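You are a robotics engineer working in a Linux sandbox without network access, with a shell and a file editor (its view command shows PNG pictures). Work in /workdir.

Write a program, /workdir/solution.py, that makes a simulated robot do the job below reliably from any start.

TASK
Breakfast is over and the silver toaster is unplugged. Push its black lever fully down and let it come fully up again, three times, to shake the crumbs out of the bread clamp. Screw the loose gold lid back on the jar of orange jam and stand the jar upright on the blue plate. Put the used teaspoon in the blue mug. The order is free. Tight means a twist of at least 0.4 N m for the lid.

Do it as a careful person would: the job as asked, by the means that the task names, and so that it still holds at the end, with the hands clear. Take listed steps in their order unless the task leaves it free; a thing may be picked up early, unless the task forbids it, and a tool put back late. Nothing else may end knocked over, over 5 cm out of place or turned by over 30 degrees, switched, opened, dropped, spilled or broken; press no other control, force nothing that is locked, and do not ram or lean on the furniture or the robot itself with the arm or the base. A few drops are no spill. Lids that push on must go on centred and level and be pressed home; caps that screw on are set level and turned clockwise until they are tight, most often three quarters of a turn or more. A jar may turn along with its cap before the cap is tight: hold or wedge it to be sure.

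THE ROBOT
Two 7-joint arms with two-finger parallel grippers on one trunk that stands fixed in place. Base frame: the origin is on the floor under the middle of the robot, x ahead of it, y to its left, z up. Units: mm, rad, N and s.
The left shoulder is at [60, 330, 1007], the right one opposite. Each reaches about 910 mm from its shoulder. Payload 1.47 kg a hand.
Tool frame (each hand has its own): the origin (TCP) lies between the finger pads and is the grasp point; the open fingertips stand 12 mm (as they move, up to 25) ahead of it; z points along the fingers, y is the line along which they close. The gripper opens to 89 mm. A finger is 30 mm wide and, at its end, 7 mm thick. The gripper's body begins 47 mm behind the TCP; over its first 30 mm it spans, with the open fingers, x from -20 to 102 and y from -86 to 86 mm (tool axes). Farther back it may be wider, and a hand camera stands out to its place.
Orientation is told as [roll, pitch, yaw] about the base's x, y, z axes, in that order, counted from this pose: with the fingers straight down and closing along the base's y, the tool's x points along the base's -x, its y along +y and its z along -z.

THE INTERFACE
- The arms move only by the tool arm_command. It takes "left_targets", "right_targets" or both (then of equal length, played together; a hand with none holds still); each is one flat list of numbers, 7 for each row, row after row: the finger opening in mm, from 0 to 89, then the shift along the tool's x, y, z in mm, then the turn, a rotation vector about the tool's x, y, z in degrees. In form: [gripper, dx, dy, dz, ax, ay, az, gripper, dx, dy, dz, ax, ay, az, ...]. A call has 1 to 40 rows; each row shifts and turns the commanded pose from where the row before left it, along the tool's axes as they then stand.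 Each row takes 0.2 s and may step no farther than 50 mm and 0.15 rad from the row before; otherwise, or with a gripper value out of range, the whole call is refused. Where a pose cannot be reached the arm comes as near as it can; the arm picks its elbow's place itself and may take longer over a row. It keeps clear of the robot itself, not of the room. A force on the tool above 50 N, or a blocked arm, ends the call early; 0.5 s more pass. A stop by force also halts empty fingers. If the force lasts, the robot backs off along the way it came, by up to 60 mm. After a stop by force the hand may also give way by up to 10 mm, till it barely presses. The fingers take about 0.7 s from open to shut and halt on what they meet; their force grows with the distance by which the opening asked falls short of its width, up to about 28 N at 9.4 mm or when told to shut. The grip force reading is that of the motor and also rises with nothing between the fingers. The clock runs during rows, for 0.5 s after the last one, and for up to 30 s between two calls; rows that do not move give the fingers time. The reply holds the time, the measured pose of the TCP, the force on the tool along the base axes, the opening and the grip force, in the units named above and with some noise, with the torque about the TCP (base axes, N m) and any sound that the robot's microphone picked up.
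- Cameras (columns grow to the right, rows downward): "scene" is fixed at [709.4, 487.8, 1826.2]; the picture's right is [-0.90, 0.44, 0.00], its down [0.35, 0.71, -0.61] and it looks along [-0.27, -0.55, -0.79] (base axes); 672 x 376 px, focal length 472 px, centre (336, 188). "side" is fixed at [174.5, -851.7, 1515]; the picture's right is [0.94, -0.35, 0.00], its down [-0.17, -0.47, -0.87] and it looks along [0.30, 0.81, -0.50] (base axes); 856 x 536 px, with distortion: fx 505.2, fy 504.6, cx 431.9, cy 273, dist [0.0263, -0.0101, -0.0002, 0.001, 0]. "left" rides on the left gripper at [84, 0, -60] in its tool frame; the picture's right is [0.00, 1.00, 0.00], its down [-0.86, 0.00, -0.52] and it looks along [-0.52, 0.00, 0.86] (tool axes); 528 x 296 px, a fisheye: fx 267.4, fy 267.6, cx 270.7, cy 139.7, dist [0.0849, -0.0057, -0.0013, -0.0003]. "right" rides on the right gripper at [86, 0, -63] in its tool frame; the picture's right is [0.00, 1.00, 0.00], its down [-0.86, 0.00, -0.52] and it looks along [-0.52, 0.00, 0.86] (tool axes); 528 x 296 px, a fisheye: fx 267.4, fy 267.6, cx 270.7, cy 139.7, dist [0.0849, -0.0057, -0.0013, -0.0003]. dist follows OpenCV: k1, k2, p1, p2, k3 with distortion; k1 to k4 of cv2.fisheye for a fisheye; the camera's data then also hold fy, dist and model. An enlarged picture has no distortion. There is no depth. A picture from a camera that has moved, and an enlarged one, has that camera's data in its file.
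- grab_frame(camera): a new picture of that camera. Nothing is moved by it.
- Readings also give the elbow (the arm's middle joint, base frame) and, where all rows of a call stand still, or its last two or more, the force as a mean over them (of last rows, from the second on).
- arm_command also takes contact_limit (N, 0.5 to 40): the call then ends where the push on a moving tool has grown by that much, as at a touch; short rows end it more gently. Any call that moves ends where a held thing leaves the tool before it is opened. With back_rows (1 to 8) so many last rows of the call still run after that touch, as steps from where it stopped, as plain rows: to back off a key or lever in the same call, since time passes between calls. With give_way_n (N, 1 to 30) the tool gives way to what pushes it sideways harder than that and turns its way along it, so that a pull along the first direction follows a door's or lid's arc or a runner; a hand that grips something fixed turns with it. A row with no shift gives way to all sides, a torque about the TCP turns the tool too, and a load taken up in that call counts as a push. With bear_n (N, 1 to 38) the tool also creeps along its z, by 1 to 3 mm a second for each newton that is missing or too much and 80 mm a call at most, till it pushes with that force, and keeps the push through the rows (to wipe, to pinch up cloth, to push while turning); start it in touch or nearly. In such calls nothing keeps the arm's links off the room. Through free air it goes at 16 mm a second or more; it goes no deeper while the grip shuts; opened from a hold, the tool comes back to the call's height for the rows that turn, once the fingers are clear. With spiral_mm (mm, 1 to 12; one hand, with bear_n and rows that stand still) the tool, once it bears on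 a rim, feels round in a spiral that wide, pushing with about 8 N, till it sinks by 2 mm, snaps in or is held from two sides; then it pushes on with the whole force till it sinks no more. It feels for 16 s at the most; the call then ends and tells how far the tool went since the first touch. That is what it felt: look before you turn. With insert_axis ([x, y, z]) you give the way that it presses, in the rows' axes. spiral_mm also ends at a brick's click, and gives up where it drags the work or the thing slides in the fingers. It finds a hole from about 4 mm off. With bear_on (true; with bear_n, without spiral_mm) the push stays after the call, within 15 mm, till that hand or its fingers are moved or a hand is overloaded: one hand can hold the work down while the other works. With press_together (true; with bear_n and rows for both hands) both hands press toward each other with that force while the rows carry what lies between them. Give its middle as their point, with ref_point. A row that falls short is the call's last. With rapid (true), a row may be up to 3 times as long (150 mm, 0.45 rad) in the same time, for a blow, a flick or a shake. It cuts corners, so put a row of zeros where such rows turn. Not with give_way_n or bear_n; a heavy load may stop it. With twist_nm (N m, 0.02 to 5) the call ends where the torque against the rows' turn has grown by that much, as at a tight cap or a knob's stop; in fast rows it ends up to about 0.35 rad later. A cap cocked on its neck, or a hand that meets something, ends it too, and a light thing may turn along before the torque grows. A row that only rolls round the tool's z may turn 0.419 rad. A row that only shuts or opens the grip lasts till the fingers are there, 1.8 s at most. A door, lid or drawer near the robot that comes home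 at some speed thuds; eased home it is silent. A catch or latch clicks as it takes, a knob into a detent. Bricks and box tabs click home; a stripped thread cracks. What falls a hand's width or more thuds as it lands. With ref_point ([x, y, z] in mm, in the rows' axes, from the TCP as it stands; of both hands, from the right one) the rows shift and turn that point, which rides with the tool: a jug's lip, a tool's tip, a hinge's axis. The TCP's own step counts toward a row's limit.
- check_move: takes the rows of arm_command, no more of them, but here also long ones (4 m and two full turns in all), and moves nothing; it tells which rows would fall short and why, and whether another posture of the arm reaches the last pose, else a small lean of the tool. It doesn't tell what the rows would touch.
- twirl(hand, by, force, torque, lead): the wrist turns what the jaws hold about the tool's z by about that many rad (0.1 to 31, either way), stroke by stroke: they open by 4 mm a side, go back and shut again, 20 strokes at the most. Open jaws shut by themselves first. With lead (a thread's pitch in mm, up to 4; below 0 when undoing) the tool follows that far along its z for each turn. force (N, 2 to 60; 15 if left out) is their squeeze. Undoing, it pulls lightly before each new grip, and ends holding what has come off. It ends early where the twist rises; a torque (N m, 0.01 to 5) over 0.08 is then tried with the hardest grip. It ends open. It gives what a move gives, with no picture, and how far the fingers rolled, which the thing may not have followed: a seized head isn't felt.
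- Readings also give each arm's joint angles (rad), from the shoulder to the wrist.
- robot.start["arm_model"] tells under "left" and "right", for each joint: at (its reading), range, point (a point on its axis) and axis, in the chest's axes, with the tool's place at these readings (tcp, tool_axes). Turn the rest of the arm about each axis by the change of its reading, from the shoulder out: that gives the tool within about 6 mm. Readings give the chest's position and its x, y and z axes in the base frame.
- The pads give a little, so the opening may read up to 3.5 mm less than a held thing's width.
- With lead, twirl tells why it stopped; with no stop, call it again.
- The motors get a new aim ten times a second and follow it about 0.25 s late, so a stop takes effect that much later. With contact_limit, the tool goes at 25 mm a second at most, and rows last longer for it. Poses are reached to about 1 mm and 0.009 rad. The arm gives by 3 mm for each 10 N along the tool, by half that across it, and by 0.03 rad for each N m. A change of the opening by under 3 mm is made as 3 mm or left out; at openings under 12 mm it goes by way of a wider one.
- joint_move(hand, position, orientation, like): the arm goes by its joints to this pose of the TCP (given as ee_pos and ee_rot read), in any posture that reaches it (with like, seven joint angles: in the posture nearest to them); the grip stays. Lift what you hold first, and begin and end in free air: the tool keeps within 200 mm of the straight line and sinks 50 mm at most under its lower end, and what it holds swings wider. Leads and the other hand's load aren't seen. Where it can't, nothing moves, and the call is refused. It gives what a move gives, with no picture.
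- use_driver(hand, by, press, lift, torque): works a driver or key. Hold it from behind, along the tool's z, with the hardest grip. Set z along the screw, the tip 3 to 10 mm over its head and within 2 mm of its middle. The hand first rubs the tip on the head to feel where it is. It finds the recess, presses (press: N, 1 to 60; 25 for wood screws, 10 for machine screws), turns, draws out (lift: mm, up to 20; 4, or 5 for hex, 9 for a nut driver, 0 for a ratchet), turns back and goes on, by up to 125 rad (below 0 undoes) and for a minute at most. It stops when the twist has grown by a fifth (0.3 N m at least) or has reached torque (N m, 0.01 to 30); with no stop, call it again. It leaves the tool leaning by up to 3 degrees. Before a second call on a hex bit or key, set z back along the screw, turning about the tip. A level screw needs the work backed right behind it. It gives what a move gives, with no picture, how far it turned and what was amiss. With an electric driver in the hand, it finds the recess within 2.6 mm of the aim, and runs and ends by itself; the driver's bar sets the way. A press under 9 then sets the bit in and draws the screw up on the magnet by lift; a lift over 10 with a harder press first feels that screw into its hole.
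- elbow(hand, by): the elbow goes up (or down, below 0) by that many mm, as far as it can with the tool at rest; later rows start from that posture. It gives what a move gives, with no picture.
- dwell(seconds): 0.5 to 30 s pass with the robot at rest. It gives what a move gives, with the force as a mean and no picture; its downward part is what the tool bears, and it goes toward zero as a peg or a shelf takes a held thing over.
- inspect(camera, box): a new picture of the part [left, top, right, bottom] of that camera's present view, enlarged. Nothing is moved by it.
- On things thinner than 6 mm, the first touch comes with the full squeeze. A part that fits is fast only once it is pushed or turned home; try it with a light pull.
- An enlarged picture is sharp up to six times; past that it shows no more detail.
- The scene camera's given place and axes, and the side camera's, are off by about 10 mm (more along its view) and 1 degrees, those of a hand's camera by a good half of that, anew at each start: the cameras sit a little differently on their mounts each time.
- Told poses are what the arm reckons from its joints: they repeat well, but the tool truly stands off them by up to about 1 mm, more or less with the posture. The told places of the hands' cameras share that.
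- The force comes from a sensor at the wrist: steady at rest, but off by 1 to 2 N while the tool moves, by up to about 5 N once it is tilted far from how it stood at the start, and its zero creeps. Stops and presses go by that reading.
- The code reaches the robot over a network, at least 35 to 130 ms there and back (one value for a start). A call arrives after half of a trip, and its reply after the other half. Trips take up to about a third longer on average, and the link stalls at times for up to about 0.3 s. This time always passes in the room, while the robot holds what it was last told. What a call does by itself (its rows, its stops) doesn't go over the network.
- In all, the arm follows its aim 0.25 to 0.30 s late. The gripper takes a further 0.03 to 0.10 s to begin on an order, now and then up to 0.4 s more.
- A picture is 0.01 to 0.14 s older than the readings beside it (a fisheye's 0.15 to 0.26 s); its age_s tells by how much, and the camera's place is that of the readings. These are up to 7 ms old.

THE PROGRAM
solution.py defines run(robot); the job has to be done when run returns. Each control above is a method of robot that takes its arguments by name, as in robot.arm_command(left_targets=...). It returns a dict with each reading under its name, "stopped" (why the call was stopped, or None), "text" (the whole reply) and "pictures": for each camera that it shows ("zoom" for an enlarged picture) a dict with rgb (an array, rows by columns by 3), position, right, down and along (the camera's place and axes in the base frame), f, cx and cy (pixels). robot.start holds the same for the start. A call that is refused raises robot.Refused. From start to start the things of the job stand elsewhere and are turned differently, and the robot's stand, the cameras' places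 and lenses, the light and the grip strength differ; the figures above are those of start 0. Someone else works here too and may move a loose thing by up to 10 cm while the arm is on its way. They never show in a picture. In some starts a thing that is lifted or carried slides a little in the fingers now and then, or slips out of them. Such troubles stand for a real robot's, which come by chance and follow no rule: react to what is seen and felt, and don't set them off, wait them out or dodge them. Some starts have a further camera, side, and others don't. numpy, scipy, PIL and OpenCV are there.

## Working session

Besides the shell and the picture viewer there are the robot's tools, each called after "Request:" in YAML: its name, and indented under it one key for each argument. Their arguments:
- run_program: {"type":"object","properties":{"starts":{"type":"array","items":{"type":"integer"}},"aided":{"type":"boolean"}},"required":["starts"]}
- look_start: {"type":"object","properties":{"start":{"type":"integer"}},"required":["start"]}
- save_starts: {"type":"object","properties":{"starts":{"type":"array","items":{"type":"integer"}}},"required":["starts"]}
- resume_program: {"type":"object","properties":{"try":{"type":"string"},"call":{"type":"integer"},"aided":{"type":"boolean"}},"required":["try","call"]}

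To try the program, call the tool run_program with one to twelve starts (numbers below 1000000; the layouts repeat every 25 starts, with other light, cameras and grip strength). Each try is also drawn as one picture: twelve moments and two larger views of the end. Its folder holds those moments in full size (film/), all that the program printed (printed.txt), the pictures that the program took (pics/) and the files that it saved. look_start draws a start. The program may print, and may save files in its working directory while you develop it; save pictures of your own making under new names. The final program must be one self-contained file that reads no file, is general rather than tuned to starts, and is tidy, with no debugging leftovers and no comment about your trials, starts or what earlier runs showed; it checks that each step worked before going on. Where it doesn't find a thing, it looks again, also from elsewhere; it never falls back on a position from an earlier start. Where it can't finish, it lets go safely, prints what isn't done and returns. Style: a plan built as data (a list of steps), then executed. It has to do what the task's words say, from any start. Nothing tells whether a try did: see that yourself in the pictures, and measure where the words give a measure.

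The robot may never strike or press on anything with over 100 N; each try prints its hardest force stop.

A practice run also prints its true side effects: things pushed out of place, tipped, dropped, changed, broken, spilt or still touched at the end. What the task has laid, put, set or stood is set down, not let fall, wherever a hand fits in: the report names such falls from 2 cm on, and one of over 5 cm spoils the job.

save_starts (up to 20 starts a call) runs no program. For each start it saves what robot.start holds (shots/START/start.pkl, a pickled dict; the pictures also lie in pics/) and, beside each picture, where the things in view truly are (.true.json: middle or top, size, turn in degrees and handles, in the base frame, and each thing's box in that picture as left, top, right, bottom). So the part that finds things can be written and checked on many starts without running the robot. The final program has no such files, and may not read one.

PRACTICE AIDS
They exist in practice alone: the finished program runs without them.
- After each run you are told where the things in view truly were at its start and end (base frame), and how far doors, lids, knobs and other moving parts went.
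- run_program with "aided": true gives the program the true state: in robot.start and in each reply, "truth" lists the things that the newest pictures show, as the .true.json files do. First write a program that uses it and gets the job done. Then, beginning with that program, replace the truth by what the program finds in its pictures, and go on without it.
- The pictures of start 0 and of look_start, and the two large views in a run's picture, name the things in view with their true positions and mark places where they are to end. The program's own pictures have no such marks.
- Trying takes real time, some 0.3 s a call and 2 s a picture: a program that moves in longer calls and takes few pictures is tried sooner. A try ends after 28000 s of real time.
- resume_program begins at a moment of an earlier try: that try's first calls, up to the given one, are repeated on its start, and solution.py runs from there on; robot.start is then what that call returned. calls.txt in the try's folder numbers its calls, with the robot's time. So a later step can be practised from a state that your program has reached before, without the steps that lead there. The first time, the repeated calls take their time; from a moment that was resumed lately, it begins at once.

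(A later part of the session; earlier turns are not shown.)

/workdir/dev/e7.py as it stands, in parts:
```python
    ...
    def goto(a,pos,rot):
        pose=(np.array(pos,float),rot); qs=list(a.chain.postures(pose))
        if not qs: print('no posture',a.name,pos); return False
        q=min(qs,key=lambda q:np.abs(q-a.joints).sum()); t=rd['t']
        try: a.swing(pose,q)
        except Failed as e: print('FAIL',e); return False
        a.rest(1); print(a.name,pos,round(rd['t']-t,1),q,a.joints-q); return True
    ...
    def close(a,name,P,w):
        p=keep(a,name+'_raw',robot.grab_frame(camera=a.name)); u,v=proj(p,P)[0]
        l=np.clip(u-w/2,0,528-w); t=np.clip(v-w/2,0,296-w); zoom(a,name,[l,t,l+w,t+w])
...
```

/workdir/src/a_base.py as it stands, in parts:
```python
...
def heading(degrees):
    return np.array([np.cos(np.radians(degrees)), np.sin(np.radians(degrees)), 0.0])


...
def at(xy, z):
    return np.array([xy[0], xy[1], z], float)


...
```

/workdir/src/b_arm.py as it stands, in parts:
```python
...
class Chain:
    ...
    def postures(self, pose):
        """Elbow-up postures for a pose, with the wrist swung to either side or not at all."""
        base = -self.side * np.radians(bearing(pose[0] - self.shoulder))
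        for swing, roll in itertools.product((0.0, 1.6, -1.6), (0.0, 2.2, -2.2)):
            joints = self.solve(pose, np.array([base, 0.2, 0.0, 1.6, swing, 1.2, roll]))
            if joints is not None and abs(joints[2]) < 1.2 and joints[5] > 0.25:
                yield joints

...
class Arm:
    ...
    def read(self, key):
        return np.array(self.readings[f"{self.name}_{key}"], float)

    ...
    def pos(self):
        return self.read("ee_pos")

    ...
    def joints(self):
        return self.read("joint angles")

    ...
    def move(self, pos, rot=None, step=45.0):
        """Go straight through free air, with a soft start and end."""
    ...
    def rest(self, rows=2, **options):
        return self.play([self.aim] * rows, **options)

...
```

View /workdir/dev/m.png

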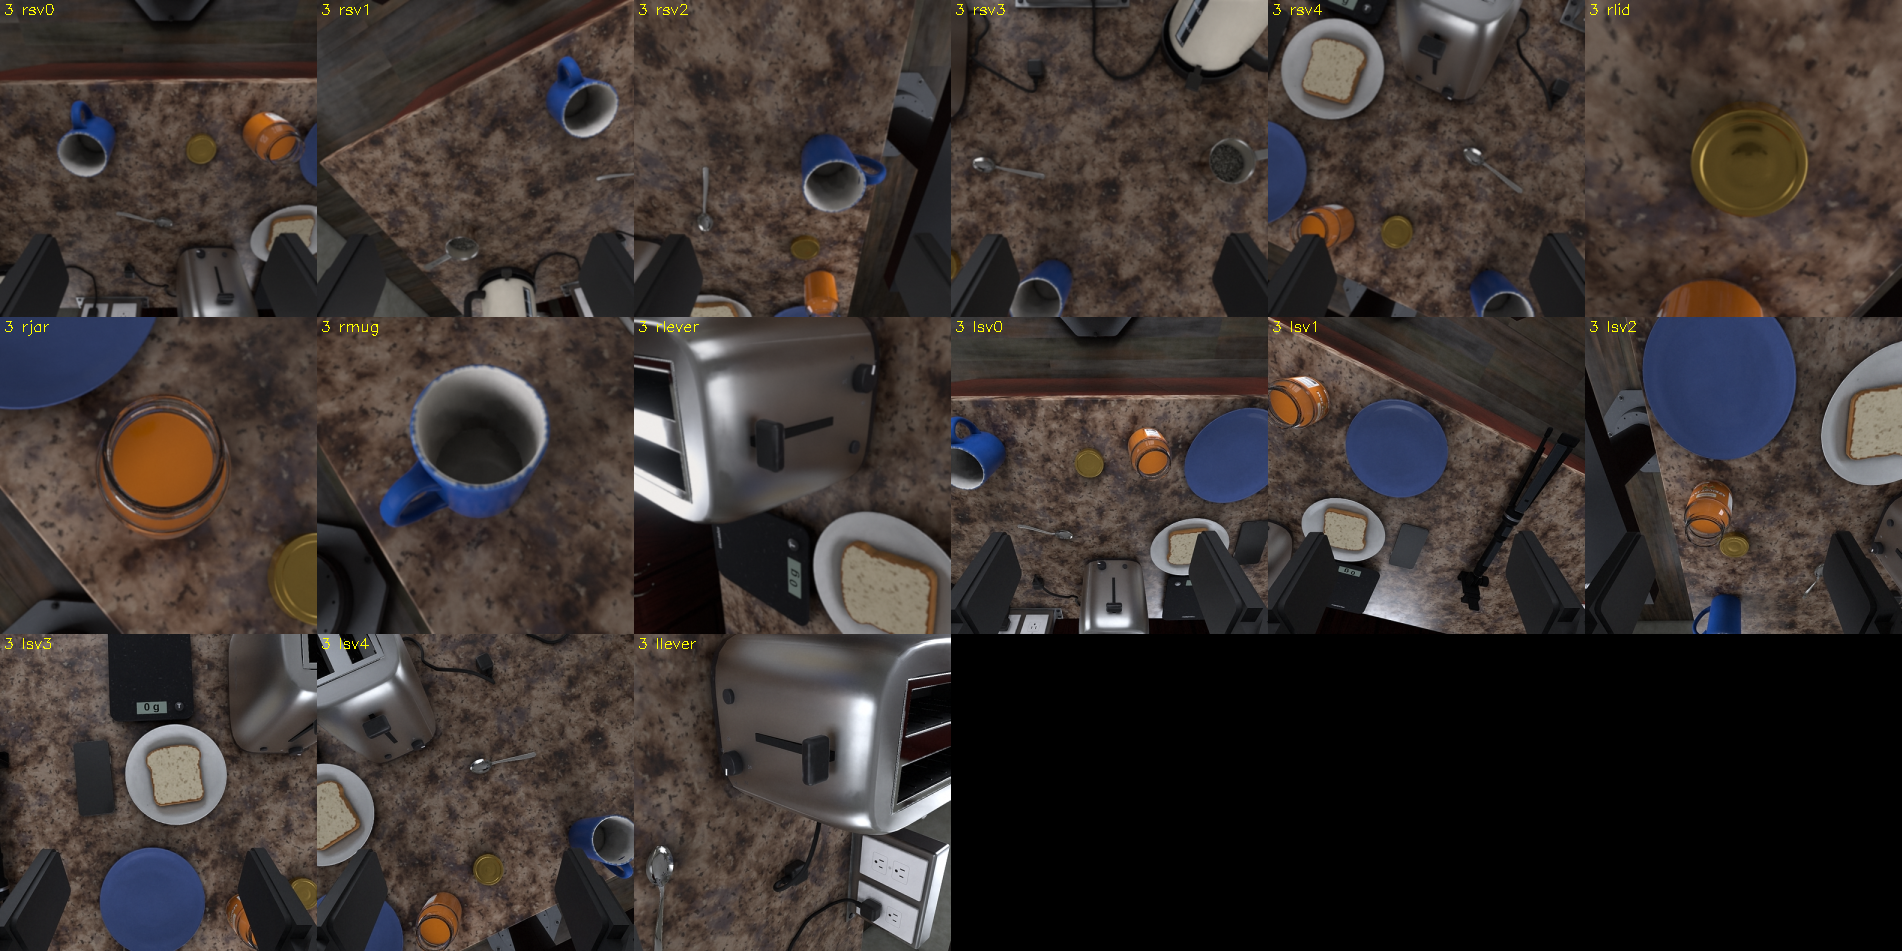

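```bash
cd /workdir; ls; ls dev src runs; cat src/a_base.py src/b_arm.py
```

```text
dev
pics
runs
shots
solution.py
src
start0
dev:
e1.py
e2.py
e3.py
e4.py
e5.py
e6.py
e7.py
hold.py
kin.py
lib0.py
log.sh
m.png
m1.png
m2.png
mm.py
mont.py
ov.py
rect.py
show.py
summ.py

runs:
003_start0
004_start0
005_start0
006_start0
007_start0
008_start0
009_start3

src:
a_base.py
b_arm.py
import itertools

import cv2
import numpy as np
from scipy import ndimage, optimize
from scipy.spatial.transform import Rotation

UP = np.array([0.0, 0.0, 1.0])
TOOL_AT_ZERO = np.diag([-1.0, 1.0, -1.0])


class Failed(Exception):
    """A step did not work this time."""


# ---------------------------------------------------------------- geometry

def heading(degrees):
    return np.array([np.cos(np.radians(degrees)), np.sin(np.radians(degrees)), 0.0])


def bearing(vector):
    return np.degrees(np.arctan2(vector[1], vector[0]))


def wrap(degrees):
    return (degrees + 180) % 360 - 180


def at(xy, z):
    return np.array([xy[0], xy[1], z], float)


def gap(a, b):
    """Distance between two points, seen from above."""
    return np.hypot(a[0] - b[0], a[1] - b[1])


def turn(vector):
    return Rotation.from_rotvec(vector).as_matrix()


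def turn_between(a, b):
    """Rotation vector, in a's axes, that takes the orientation a to b."""
    return Rotation.from_matrix(a.T @ b).as_rotvec()


def pointing(azimuth, down=90.0, roll=0.0):
    """Tool axes with the fingers toward an azimuth, `down` degrees under the horizon.

    Unrolled, the camera is on top; with the fingers straight down it is toward the azimuth.
    """
    z = heading(azimuth) * np.cos(np.radians(down)) - UP * np.sin(np.radians(down))
    y = heading(azimuth - 90)
    return np.c_[np.cross(y, z), y, z] @ turn(UP * np.radians(roll))


def fingertip(opening):
    """How far the fingertips stand ahead of the TCP; the fingers swing on 55 mm links."""
    return np.sqrt(55.0 ** 2 - (opening / 2 - 9.0) ** 2) - 30.0


def between(start, end, shares):
    """Poses at these shares of the straight way between two poses."""
    spin = turn_between(start[1], end[1])
    return [(start[0] + s * (end[0] - start[0]), start[1] @ turn(s * spin)) for s in shares]


def row_count(start, end, step, angle):
    spin = np.linalg.norm(turn_between(start[1], end[1]))
    return int(np.ceil(max(np.linalg.norm(end[0] - start[0]) / step, spin / angle, 1e-3)))


# ---------------------------------------------------------------- the arms

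class Chain:
    """Kinematics of one arm, from the model that the robot gives."""

    def __init__(self, start, name):
        model = start["arm_model"][name]
        chest, origin = np.array(start["chest axes"]).T, np.array(start["chest position"])
        self.zero = np.array(model["at"])
        self.low, self.high = np.array(model["range"]).T
        self.points = np.array(model["point"]) @ chest.T + origin
        self.axes = np.array(model["axis"]) @ chest.T
        self.axes /= np.linalg.norm(self.axes, axis=1)[:, None]
        self.tcp = chest @ model["tcp"] + origin
        self.tool = Rotation.from_matrix(chest @ np.array(model["tool_axes"]).T).as_matrix()
        self.shoulder = self.points[0]
        self.side = np.sign(self.shoulder[1])

    def forward(self, joints):
        """TCP, tool axes, and each joint's point and axis."""
        rot, shift = np.eye(3), np.zeros(3)
        points, axes = np.empty((7, 3)), np.empty((7, 3))
        for i, step in enumerate(turn(self.axes * (joints - self.zero)[:, None])):
            points[i], axes[i] = rot @ self.points[i] + shift, rot @ self.axes[i]
            rot = rot @ step
            shift = points[i] - rot @ self.points[i]
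        return rot @ self.tcp + shift, rot @ self.tool, points, axes

    def solve(self, pose, joints, rounds=40):
        """Joint angles for a pose, reached from the given ones; None if there are none."""
        for _ in range(rounds):
            pos, rot, points, axes = self.forward(joints)
            error = np.r_[(pose[0] - pos) / 500, rot @ turn_between(rot, pose[1])]
            if np.abs(error).max() < 2e-3:
                return joints
            jac = np.r_[np.cross(axes, pos - points).T / 500, axes.T]
            step = jac.T @ np.linalg.solve(jac @ jac.T + 3e-4 * np.eye(6), error)
            step *= min(1.0, 0.5 / np.abs(step).max())
            joints = np.clip(joints + step, self.low + 0.08, self.high - 0.08)
        return None

    def postures(self, pose):
        """Elbow-up postures for a pose, with the wrist swung to either side or not at all."""
        base = -self.side * np.radians(bearing(pose[0] - self.shoulder))
        for swing, roll in itertools.product((0.0, 1.6, -1.6), (0.0, 2.2, -2.2)):
            joints = self.solve(pose, np.array([base, 0.2, 0.0, 1.6, swing, 1.2, roll]))
            if joints is not None and abs(joints[2]) < 1.2 and joints[5] > 0.25:
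                yield joints

    def trace(self, joints, poses):
        """The postures met on straight ways through these poses; None if the arm can't follow."""
        passed = [joints]
        for start, end in itertools.pairwise(poses):
            count = row_count(start, end, 35, 0.2)
            for pose in between(start, end, np.arange(1, count + 1) / count):
                joints = self.solve(pose, passed[-1], 8)
                if joints is None or np.abs(joints - passed[-1]).max() > 0.6:
                    return None
                passed.append(joints)
        return passed

    def link_balls(self, joints):
        """Balls (x, y, z, radius) that cover the wrist, the forearm and the elbow."""
        pos, rot, points, axes = self.forward(joints)
        wrist, outward = points[5], axes[5] * self.side
        back = axes[4] * np.sign(axes[4] @ (points[3] - wrist))
        centres = [pos - 250 * rot[:, 2], wrist - 25 * outward, wrist + 62 * outward,
                   wrist + 68 * outward + 70 * back, wrist + 30 * outward + 150 * back,
                   wrist + 220 * back, points[3]]
        return np.c_[centres, [45, 48, 48, 40, 45, 48, 60]]


class Arm:
    """One arm with its gripper: readings, and moves to poses in the base frame."""

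    def __init__(self, robot, readings, name):
        self.robot, self.readings, self.name = robot, readings, name
        self.chain = Chain(robot.start, name)
        self.aim = self.pose
        self.opening = min(89.0, self.width)

    def read(self, key):
        return np.array(self.readings[f"{self.name}_{key}"], float)

    @property
    def pose(self):
        return self.read("ee_pos"), Rotation.from_euler("xyz", self.read("ee_rot")).as_matrix() @ TOOL_AT_ZERO

    @property
    def pos(self):
        return self.read("ee_pos")

    @property
    def joints(self):
        return self.read("joint angles")

    @property
    def width(self):
        return float(self.read("width"))

    def play(self, poses, **options):
        """Send one row for each pose. Returns why the arm was stopped, or None."""
        for first in range(0, len(poses), 40):
            rows = []
            for pos, rot in poses[first:first + 40]:
                rows += [self.opening, *(self.aim[1].T @ (pos - self.aim[0])),
                         *np.degrees(turn_between(self.aim[1], rot))]
                self.aim = pos, rot
            reply = self.robot.arm_command(**{f"{self.name}_targets": [float(x) for x in rows]}, **options)
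            self.readings.update(reply)
            if reply["stopped"] or "bear_n" in options:
                self.aim = self.pose
            if reply["stopped"]:
                return reply["stopped"]
        return None

    def move(self, pos, rot=None, step=45.0):
        """Go straight through free air, with a soft start and end."""
        end = np.array(pos, float), self.aim[1] if rot is None else rot
        count = row_count(self.aim, end, step / 1.6, 0.09)
        shares = (1 - np.cos(np.pi * np.arange(1, count + 1) / count)) / 2
        stopped = self.play(between(self.aim, end, shares))
        if stopped:
            raise Failed(f"the {self.name} arm was stopped: {stopped}")
        if np.linalg.norm(self.pos - end[0]) > 8:
            self.aim = self.pose
            raise Failed(f"the {self.name} arm fell short")

    def feel(self, pos, force, step=4.0):
        """Go slowly toward a point. True if something was touched on the way."""
        end = np.array(pos, float), self.aim[1]
        count = row_count(self.aim, end, step, 0.1)
        return bool(self.play(between(self.aim, end, np.arange(1, count + 1) / count), contact_limit=force))

    def rest(self, rows=2, **options):
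        return self.play([self.aim] * rows, **options)

    def grip(self, opening):
        self.opening = float(opening)
        self.rest(1)
        return self.width

    def swing(self, pose, joints):
        """Go by the joints to a pose, in the given posture."""
        angles = Rotation.from_matrix(pose[1] @ TOOL_AT_ZERO).as_euler("xyz")
        try:
            reply = self.robot.joint_move(hand=self.name, position=[float(x) for x in pose[0]],
                                          orientation=angles.tolist(), like=joints.tolist())
        except self.robot.Refused as refusal:
            raise Failed(f"the {self.name} arm can't get there: {refusal}")
        self.readings.update(reply)
        self.aim = self.pose if reply["stopped"] else pose
        if reply["stopped"]:
            raise Failed(f"the {self.name} arm was stopped: {reply['stopped']}")
```

```bash
cd /workdir; cat dev/e7.py dev/summ.py dev/show.py dev/mont.py dev/rect.py dev/log.sh
```

```text
import pickle,sys,traceback
def things(rep): return {t['name']+('_top' if 'top' in t else ''):t for t in rep.get('truth',[])}
def proj(p,P):
    P=np.atleast_2d(P)-p['position']; x,y,z=P@p['right'],P@p['down'],P@p['along']
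    r=np.hypot(x,y)+1e-9; t=np.arctan2(r,z); k=p['dist']; d=t*(1+k[0]*t**2+k[1]*t**4+k[2]*t**6+k[3]*t**8)/r
    return np.c_[p['cx']+p['f']*x*d,p['cy']+p['fy']*y*d]
def run(robot):
    sys.stdout=open('log.txt','w',buffering=1); np.set_printoptions(suppress=True,precision=2)
    rd=dict(robot.start); A={h:Arm(robot,rd,h) for h in('left','right')}; T=things(robot.start); shots=[]
    def keep(a,name,r):
        T.update(things(r)); p=list(r['pictures'].values())[0]
        shots.append(dict(name=name,hand=a.name,pic=p,pose=a.pose,width=a.width,truth=dict(T))); return p
    def goto(a,pos,rot):
        pose=(np.array(pos,float),rot); qs=list(a.chain.postures(pose))
        if not qs: print('no posture',a.name,pos); return False
        q=min(qs,key=lambda q:np.abs(q-a.joints).sum()); t=rd['t']
        try: a.swing(pose,q)
        except Failed as e: print('FAIL',e); return False
        a.rest(1); print(a.name,pos,round(rd['t']-t,1),q,a.joints-q); return True
    def zoom(a,name,box): return keep(a,name,robot.inspect(camera=a.name,box=[int(x) for x in box]))
    def close(a,name,P,w):
        p=keep(a,name+'_raw',robot.grab_frame(camera=a.name)); u,v=proj(p,P)[0]
        l=np.clip(u-w/2,0,528-w); t=np.clip(v-w/2,0,296-w); zoom(a,name,[l,t,l+w,t+w])
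    park=lambda a: goto(a,[300,a.chain.side*430,1280],pointing(a.chain.side*110))
    park(A['left'])
    for h in('right','left'):
        a=A[h]; s=a.chain.side
        for n,(pos,rot) in enumerate([([400,s*60,1280],pointing(180)),([400,s*330,1280],pointing(180+s*25)),([520,s*260,1190],pointing(s*90)),([600,s*300,1260],pointing(0,55)),([560,s*20,1260],pointing(-s*25,55))]):
            if goto(a,pos,rot):
                keep(a,f'sv{n}_raw',robot.grab_frame(camera=h)); zoom(a,f'sv{n}',[110,0,430,240])
        if h=='right':
            for name,key,dz in(('lid','lid',20),('jar','apricot jam jar',45),('spoon','teaspoon',30),('mug','mug blue_top',130)):
                if key not in T: continue
                t=T[key]; c=np.array(t.get('centre',t.get('top'))); az=bearing(c-a.chain.shoulder)
                rot={'lid':pointing(-60),'jar':pointing(az,90 if gap(c,a.chain.shoulder)<600 else 50),'spoon':pointing(t['yaw']+180,105),'mug':pointing(az+35,35)}[name]
                if name=='spoon': c=c-heading(t['yaw'])*25
                pos=c+UP*dz-rot[:,2]*110
                if not goto(a,at(pos,1170),rot): continue
                try:
                    a.move(pos); a.rest(1); close(a,name,c,200); a.move(at(pos,1170))
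                except Failed as e: print('FAIL',name,e)
        lev=np.array(T['toaster lever']['handles'][0])
        rot=pointing(0,45,-90*s)
        if goto(a,lev+[-150,0,130],rot): close(a,'lever',lev-[0,0,30],200)
        park(a)
    pickle.dump(dict(shots=shots,start={k:v for k,v in robot.start.items()}),open('shots.pkl','wb'))
import pickle,json,glob,os,sys
import numpy as np
def truth(s):
    T={}
    for f in glob.glob(f'/workdir/shots/{s}/pics/*.true.json'):
        cam=f.split('_')[-1].split('.')[0]
        for t in json.load(open(f))['things']:
            k=t['name']+('_top' if 'top' in t else '')
            T.setdefault(k,dict(t,boxes={}))
            if 'box' in t: T[k]['boxes'][cam]=t['box']
    return T
if __name__=='__main__':
  for s in sorted(int(x) for x in os.listdir('/workdir/shots')):
    d=pickle.load(open(f'/workdir/shots/{s}/start.pkl','rb')); d.update(d['pictures'])
    print('==',s,[ (c,d[c]['rgb'].shape[:2],round(d[c]['f'])) for c in ('scene','side','left','right') if c in d], d['chest position'], d['left_ee_pos'],d['left_ee_rot'],d['right_ee_pos'],d['right_ee_rot'], d['scene']['position'], d.get('side',{}).get('position'))
    for k,t in sorted(truth(s).items()):
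        print('    ',k,t.get('centre',t.get('top')),t.get('size'),t.get('yaw'),t.get('handles',''),t.get('shut_open',''),list(t['boxes']))
import sys,pickle,cv2,os; sys.path.insert(0,'/workdir/dev')
from mont import mont
ims=[]; sc=float(os.environ.get('SC',0.6))
for r in sys.argv[3:]:
  for s in pickle.load(open(r+'/shots.pkl','rb'))['shots']:
    import re
    if not re.fullmatch(sys.argv[2],s['hand'][0]+s['name']): continue
    im=cv2.resize(s['pic']['rgb'][:,:,::-1],None,fx=sc,fy=sc,interpolation=cv2.INTER_AREA); cv2.putText(im,r.split('start')[-1]+' '+s['hand'][0]+s['name'],(3,14),0,0.5,(0,255,255),1); ims.append(im)
cv2.imwrite('/workdir/dev/m.png',mont(ims,int(sys.argv[1])))
import pickle,sys,cv2,numpy as np
def mont(ims,cols,w=None):
    h=max(i.shape[0] for i in ims); W=max(i.shape[1] for i in ims)
    rows=(len(ims)+cols-1)//cols
    M=np.zeros((rows*h,cols*W,3),np.uint8)
    for k,i in enumerate(ims):
        M[k//cols*h:k//cols*h+i.shape[0],k%cols*W:k%cols*W+i.shape[1]]=i
    return M
if __name__=='__main__':
    cam=sys.argv[1]; ims=[]
    for s in sys.argv[3:]:
        d=pickle.load(open(f'/workdir/shots/{s}/start.pkl','rb')); d.update(d['pictures'])
        if cam not in d: continue
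        im=d[cam]['rgb'][:,:,::-1].copy()
        cv2.putText(im,s,(5,20),0,0.7,(0,255,255),2); ims.append(im)
    cv2.imwrite(sys.argv[2],mont(ims,3))
import sys; sys.path.insert(0,'dev')
from lib0 import *; from mont import mont
def rect(p,x0,x1,y0,y1,res,z=915):
    X,Y=np.meshgrid(np.arange(x1,x0,-res),np.arange(y1,y0,-res),indexing='ij')
    uv=project(p,np.c_[X.ravel(),Y.ravel(),np.full(X.size,z)]).astype('f4').reshape(*X.shape,2)
    return cv2.remap(p['rgb'],uv[...,0],uv[...,1],cv2.INTER_LINEAR)
if __name__=='__main__':
  ims=[]
  for s,c in((12,'scene'),(16,'scene')):
    d=pickle.load(open(f'shots/{s}/start.pkl','rb')); im=rect(d['pictures'][c],250,1200,-700,800,1.6)[:,:,::-1].copy()
    for x in range(300,1200,100): cv2.line(im,(0,int((1200-x)/1.6)),(2000,int((1200-x)/1.6)),(0,200,0),1); cv2.putText(im,str(x),(0,int((1200-x)/1.6)),0,.4,(0,255,255))
    for y in range(-600,800,100): cv2.line(im,(int((800-y)/1.6),0),(int((800-y)/1.6),2000),(0,200,0),1); cv2.putText(im,str(y),(int((800-y)/1.6),10),0,.4,(0,255,255))
    ims.append(im)
  cv2.imwrite('dev/m.png',mont(ims,2))
#!/bin/bash
R=$(ls -d /workdir/runs/* | tail -1); echo $R; cut -c1-${1:-330} $R/log.txt
```

```bash
cd /workdir; SC=0.6 python dev/show.py 5 '.(sv\d|lid|jar|spoon|mug|lever)' runs/009_start3; cat dev/lib0.py | head -80; python dev/summ.py | sed -n '/== 3 /,/== 4 /p'
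```

```text
import numpy as np, cv2, pickle, time
from scipy.spatial.transform import Rotation as Rot
R0=np.diag([-1.,1.,-1.])
def rot_of(rpy): return Rot.from_euler('xyz',rpy).as_matrix()@R0
def rpy_of(R): return Rot.from_matrix(R@R0.T).as_euler('xyz')
def tool(yaw=0,pitch=0,roll=0):
    return rot_of(np.radians([roll,pitch,yaw]))
class Bot:
    def __init__(s,robot):
        s.r=robot; s.last=robot.start; s.grip={h:min(89,s.last[h+'_width']) for h in('left','right')}; s.n=0
    def pose(s,h): return np.array(s.last[h+'_ee_pos']),rot_of(s.last[h+'_ee_rot'])
    def rows(s,h,p1,R1=None,g=None,step=40,astep=0.13,frm=None):
        p0,Ra=frm if frm is not None else s.pose(h)
        R1=Ra if R1 is None else R1
        g=s.grip[h] if g is None else g
        rv=Rot.from_matrix(Ra.T@R1).as_rotvec(); d=np.array(p1,float)-p0
        n=int(max(1,np.ceil(np.linalg.norm(d)/step),np.ceil(np.linalg.norm(rv)/astep)))
        out=[];R=Ra
        for i in range(n):
            out.append([g,*(R.T@d/n),*np.degrees(rv/n)]); R=R@Rot.from_rotvec(rv/n).as_matrix()
        return out
    def send(s,h,rows,**kw):
        s.grip[h]=rows[-1][0]
        for i in range(0,len(rows),40):
            s.last=s.r.arm_command(**{h+'_targets':[float(x) for r in rows[i:i+40] for x in r]},**kw)
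            if s.last['stopped']: break
        s.show(h); return s.last
    def go(s,h,p,R=None,g=None,step=40,astep=0.13,**kw):
        return s.send(h,s.rows(h,p,R,g,step,astep),**kw)
    def hand(s,h,g): return s.send(h,[[g,0,0,0,0,0,0]])
    def show(s,h):
        l=s.last
        print(h,'t',l['t'],l[h+'_ee_pos'],np.round(np.degrees(l[h+'_ee_rot']),1),'F',l[h+'_force'],'T',l[h+'_ft_torque'],'w',l[h+'_width'],l[h+'_grasp_force'],'q',l[h+'_joint angles'],'STOP' if l['stopped'] else '',l['stopped'] or '')
    def note(s):
        print('   >>',[x for x in s.last['text'].split('\n') if not x.startswith(('left_','right_','chest','t:'))])
    def snap(s,name,cam,box=None):
        r=s.r.grab_frame(camera=cam) if box is None else s.r.inspect(camera=cam,box=[int(b) for b in box])
        p=list(r['pictures'].values())[0]
        pickle.dump(dict(p,reply={k:v for k,v in r.items() if k!='pictures'},state={k:v for k,v in s.last.items() if k!='pictures'}),open(f'{name}.pkl','wb'))
        cv2.imwrite(f'{name}.png',p['rgb'][:,:,::-1]); return r
def project(p,P):
    P=np.atleast_2d(P)-p['position']; x,y,z=P@p['right'],P@p['down'],P@p['along']
    fy=p.get('fy',p['f'])
    if p.get('model')=='fisheye':
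        r=np.hypot(x,y)+1e-9; t=np.arctan2(r,z); k=p['dist']; d=t*(1+k[0]*t**2+k[1]*t**4+k[2]*t**6+k[3]*t**8)/r
        return np.c_[p['cx']+p['f']*x*d,p['cy']+fy*y*d]
    return np.c_[p['cx']+p['f']*x/z,p['cy']+fy*y/z]
def box_at(p,P,w):
    u,v=project(p,P)[0]; H,W=p['rgb'].shape[:2]; h=w*H/W
    l=np.clip(u-w/2,0,W-w); t=np.clip(v-h/2,0,H-h); return [l,t,l+w,t+h]
def things(rep): return {t['name']+('_top' if 'top' in t else ''):t for t in rep.get('truth',[])}
def aim(az,down,roll=0):
    az,down=np.radians([az,down]); z=np.array([np.cos(az)*np.cos(down),np.sin(az)*np.cos(down),-np.sin(down)])
    y=np.array([np.sin(az),-np.cos(az),0]); x=np.cross(y,z)
    return np.c_[x,y,z]@Rot.from_euler('z',roll,degrees=True).as_matrix()
def tofile():
    import sys; sys.stdout=open('log.txt','w',buffering=1); np.set_printoptions(suppress=True)
def jm(b,h,p,R,like=None):
    kw={} if like is None else dict(like=[float(x) for x in like])
    b.last=b.r.joint_move(hand=h,position=[float(x) for x in p],orientation=[float(x) for x in rpy_of(R)],**kw); b.show(h); b.note()
== 3 [('scene', (376, 672), 473), ('side', (536, 856), 647), ('left', (296, 528), 267), ('right', (296, 528), 267)] [0.0, 0.1, 1006.9] [287.0, 141.5, 1279.6] [0.0, 0.0, -0.002] [301.1, -109.2, 1273.4] [0.0, 0.0, 0.0] [1150.5  441.1 1702.6] [1207.6 -460.3 1420. ]
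     apricot jam jar [464.0, 134.0, 966.0] [72.0, 72.0, 103.0] -179.0   ['side', 'scene', 'right', 'left']
     lid [500.0, 20.0, 922.0] [61.0, 61.0, 14.0] -90.0   ['side', 'scene', 'right', 'left']
     mug [454.0, -187.0, 962.0] [116.0, 78.0, 95.0] -176.0 [[401.0, -191.0, 970.0]]  ['side', 'scene', 'right', 'left']
     mug blue_top [472.0, -186.0, 922.0] [51.0, 51.0] -176.0   []
     side plate [491.0, 312.0, 925.0] [200.0, 197.0, 20.0] 88.0   ['side', 'scene', 'right', 'left']
     side plate_top [491.0, 312.0, 921.0] [117.0, 117.0] 88.0   []
     teaspoon [682.0, -100.0, 922.0] [140.0, 29.0, 14.0] 78.0 [[678.0, -119.0, 922.0]]  ['side', 'scene', 'right', 'left']
     toaster lever [881.0, 70.0, 1041.0] None None [[762.0, 70.0, 1078.0]] [0.0, 76.0] ['side', 'scene', 'right', 'left']
== 4 [('scene', (376, 672), 516), ('side', (536, 856), 528), ('left', (296, 528), 267), ('right', (296, 528), 267)] [0.1, 0.0, 1007.1] [296.1, 123.7, 1275.8] [0.002, 0.0, 0.002] [326.9, -329.8, 1276.3] [0.0, 0.0, 0.0] [ 515.8 -753.3 2108.6] [ 760.9 -742.7 1492.4]
```

View /workdir/dev/m.png

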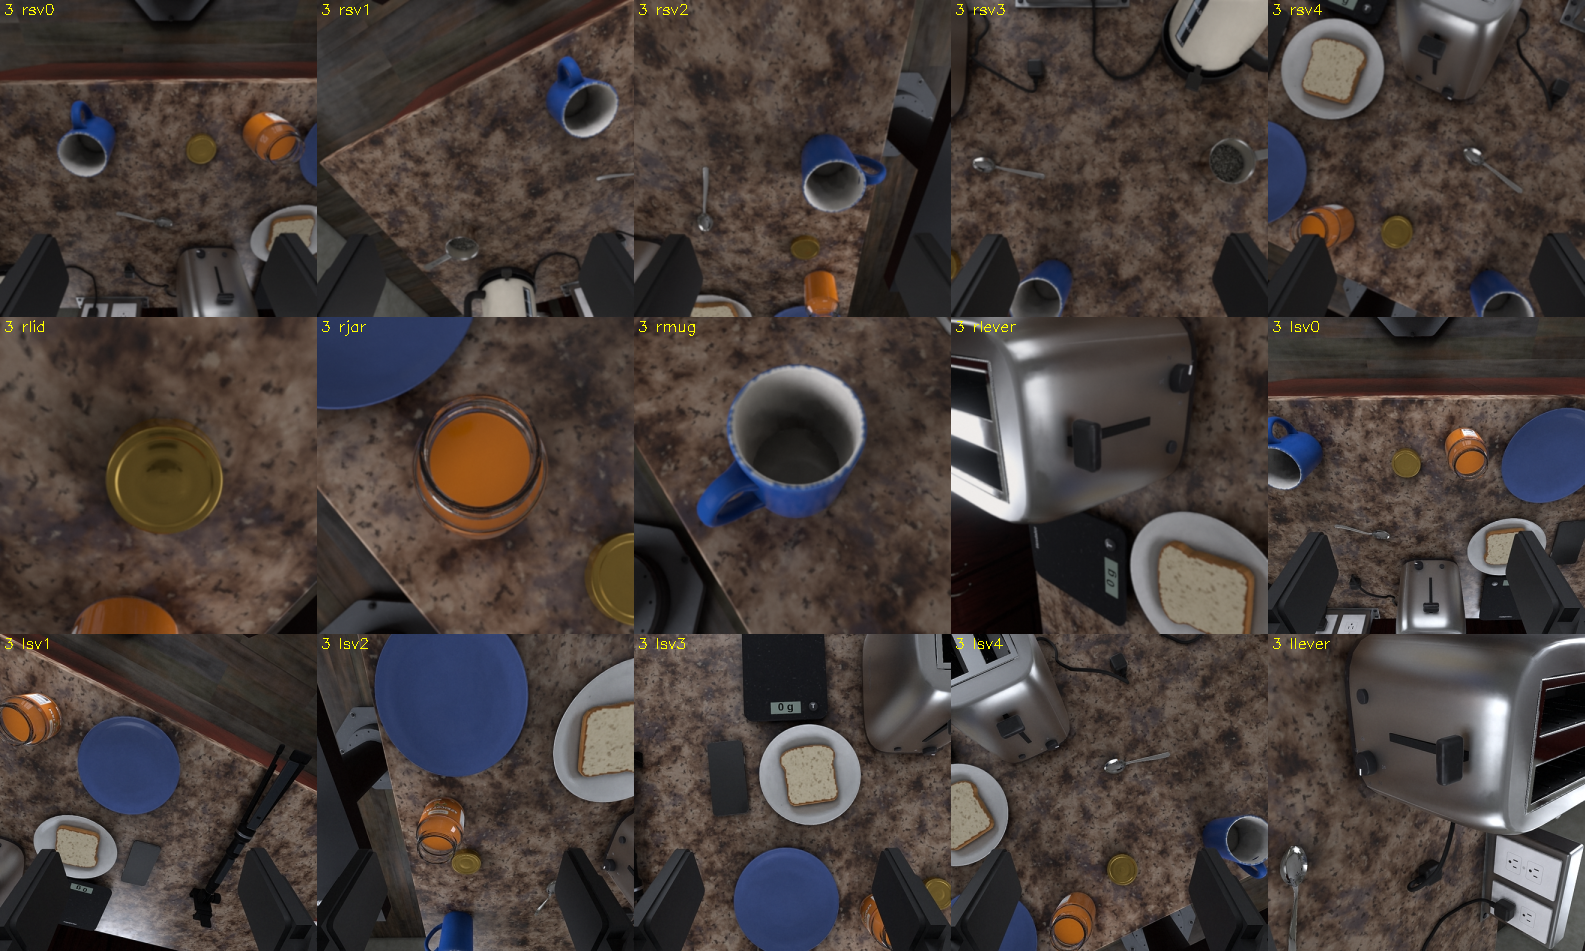

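View /workdir/start0/pics/000_scene.png

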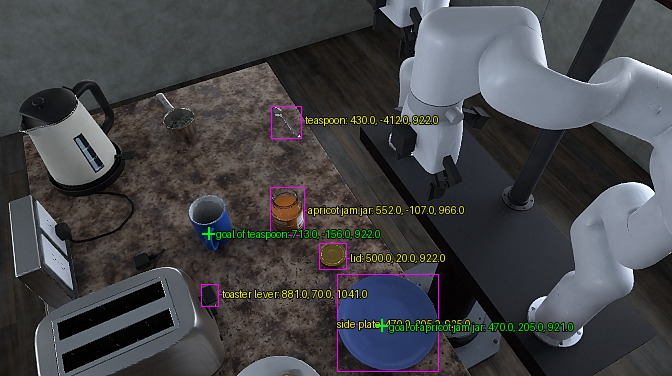

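```bash
cd /workdir; python - <<'E'
s=open('src/b_arm.py').read()
s=s.replace("if joints is not None and abs(joints[2]) < 1.2 and joints[5] > 0.25:","if joints is not None and max(abs(joints[0] - base), abs(joints[2])) < 1.2 and 0.25 < joints[5] < 2.7:")
open('src/b_arm.py','w').write(s)
s=open('dev/e7.py').read()
s=s.replace("""                if not goto(a,at(pos,1170),rot): continue
                try:
                    a.move(pos); a.rest(1); close(a,name,c,200); a.move(at(pos,1170))""","""                hi=1170
                while hi>pos[2]+20 and not list(a.chain.postures((at(pos,hi),rot))): hi-=25
                if not goto(a,at(pos,hi),rot): continue
                try:
                    a.move(pos); a.rest(1); close(a,name,c,200); a.move(at(pos,hi))
                    if hi<1170: a.move(at(pos-heading(az)*90,1170))""")
open('dev/e7.py','w').write(s)
E
cat src/a_base.py src/b_arm.py dev/e7.py > solution.py; python -c "import solution"
```

```text
(no output)
```

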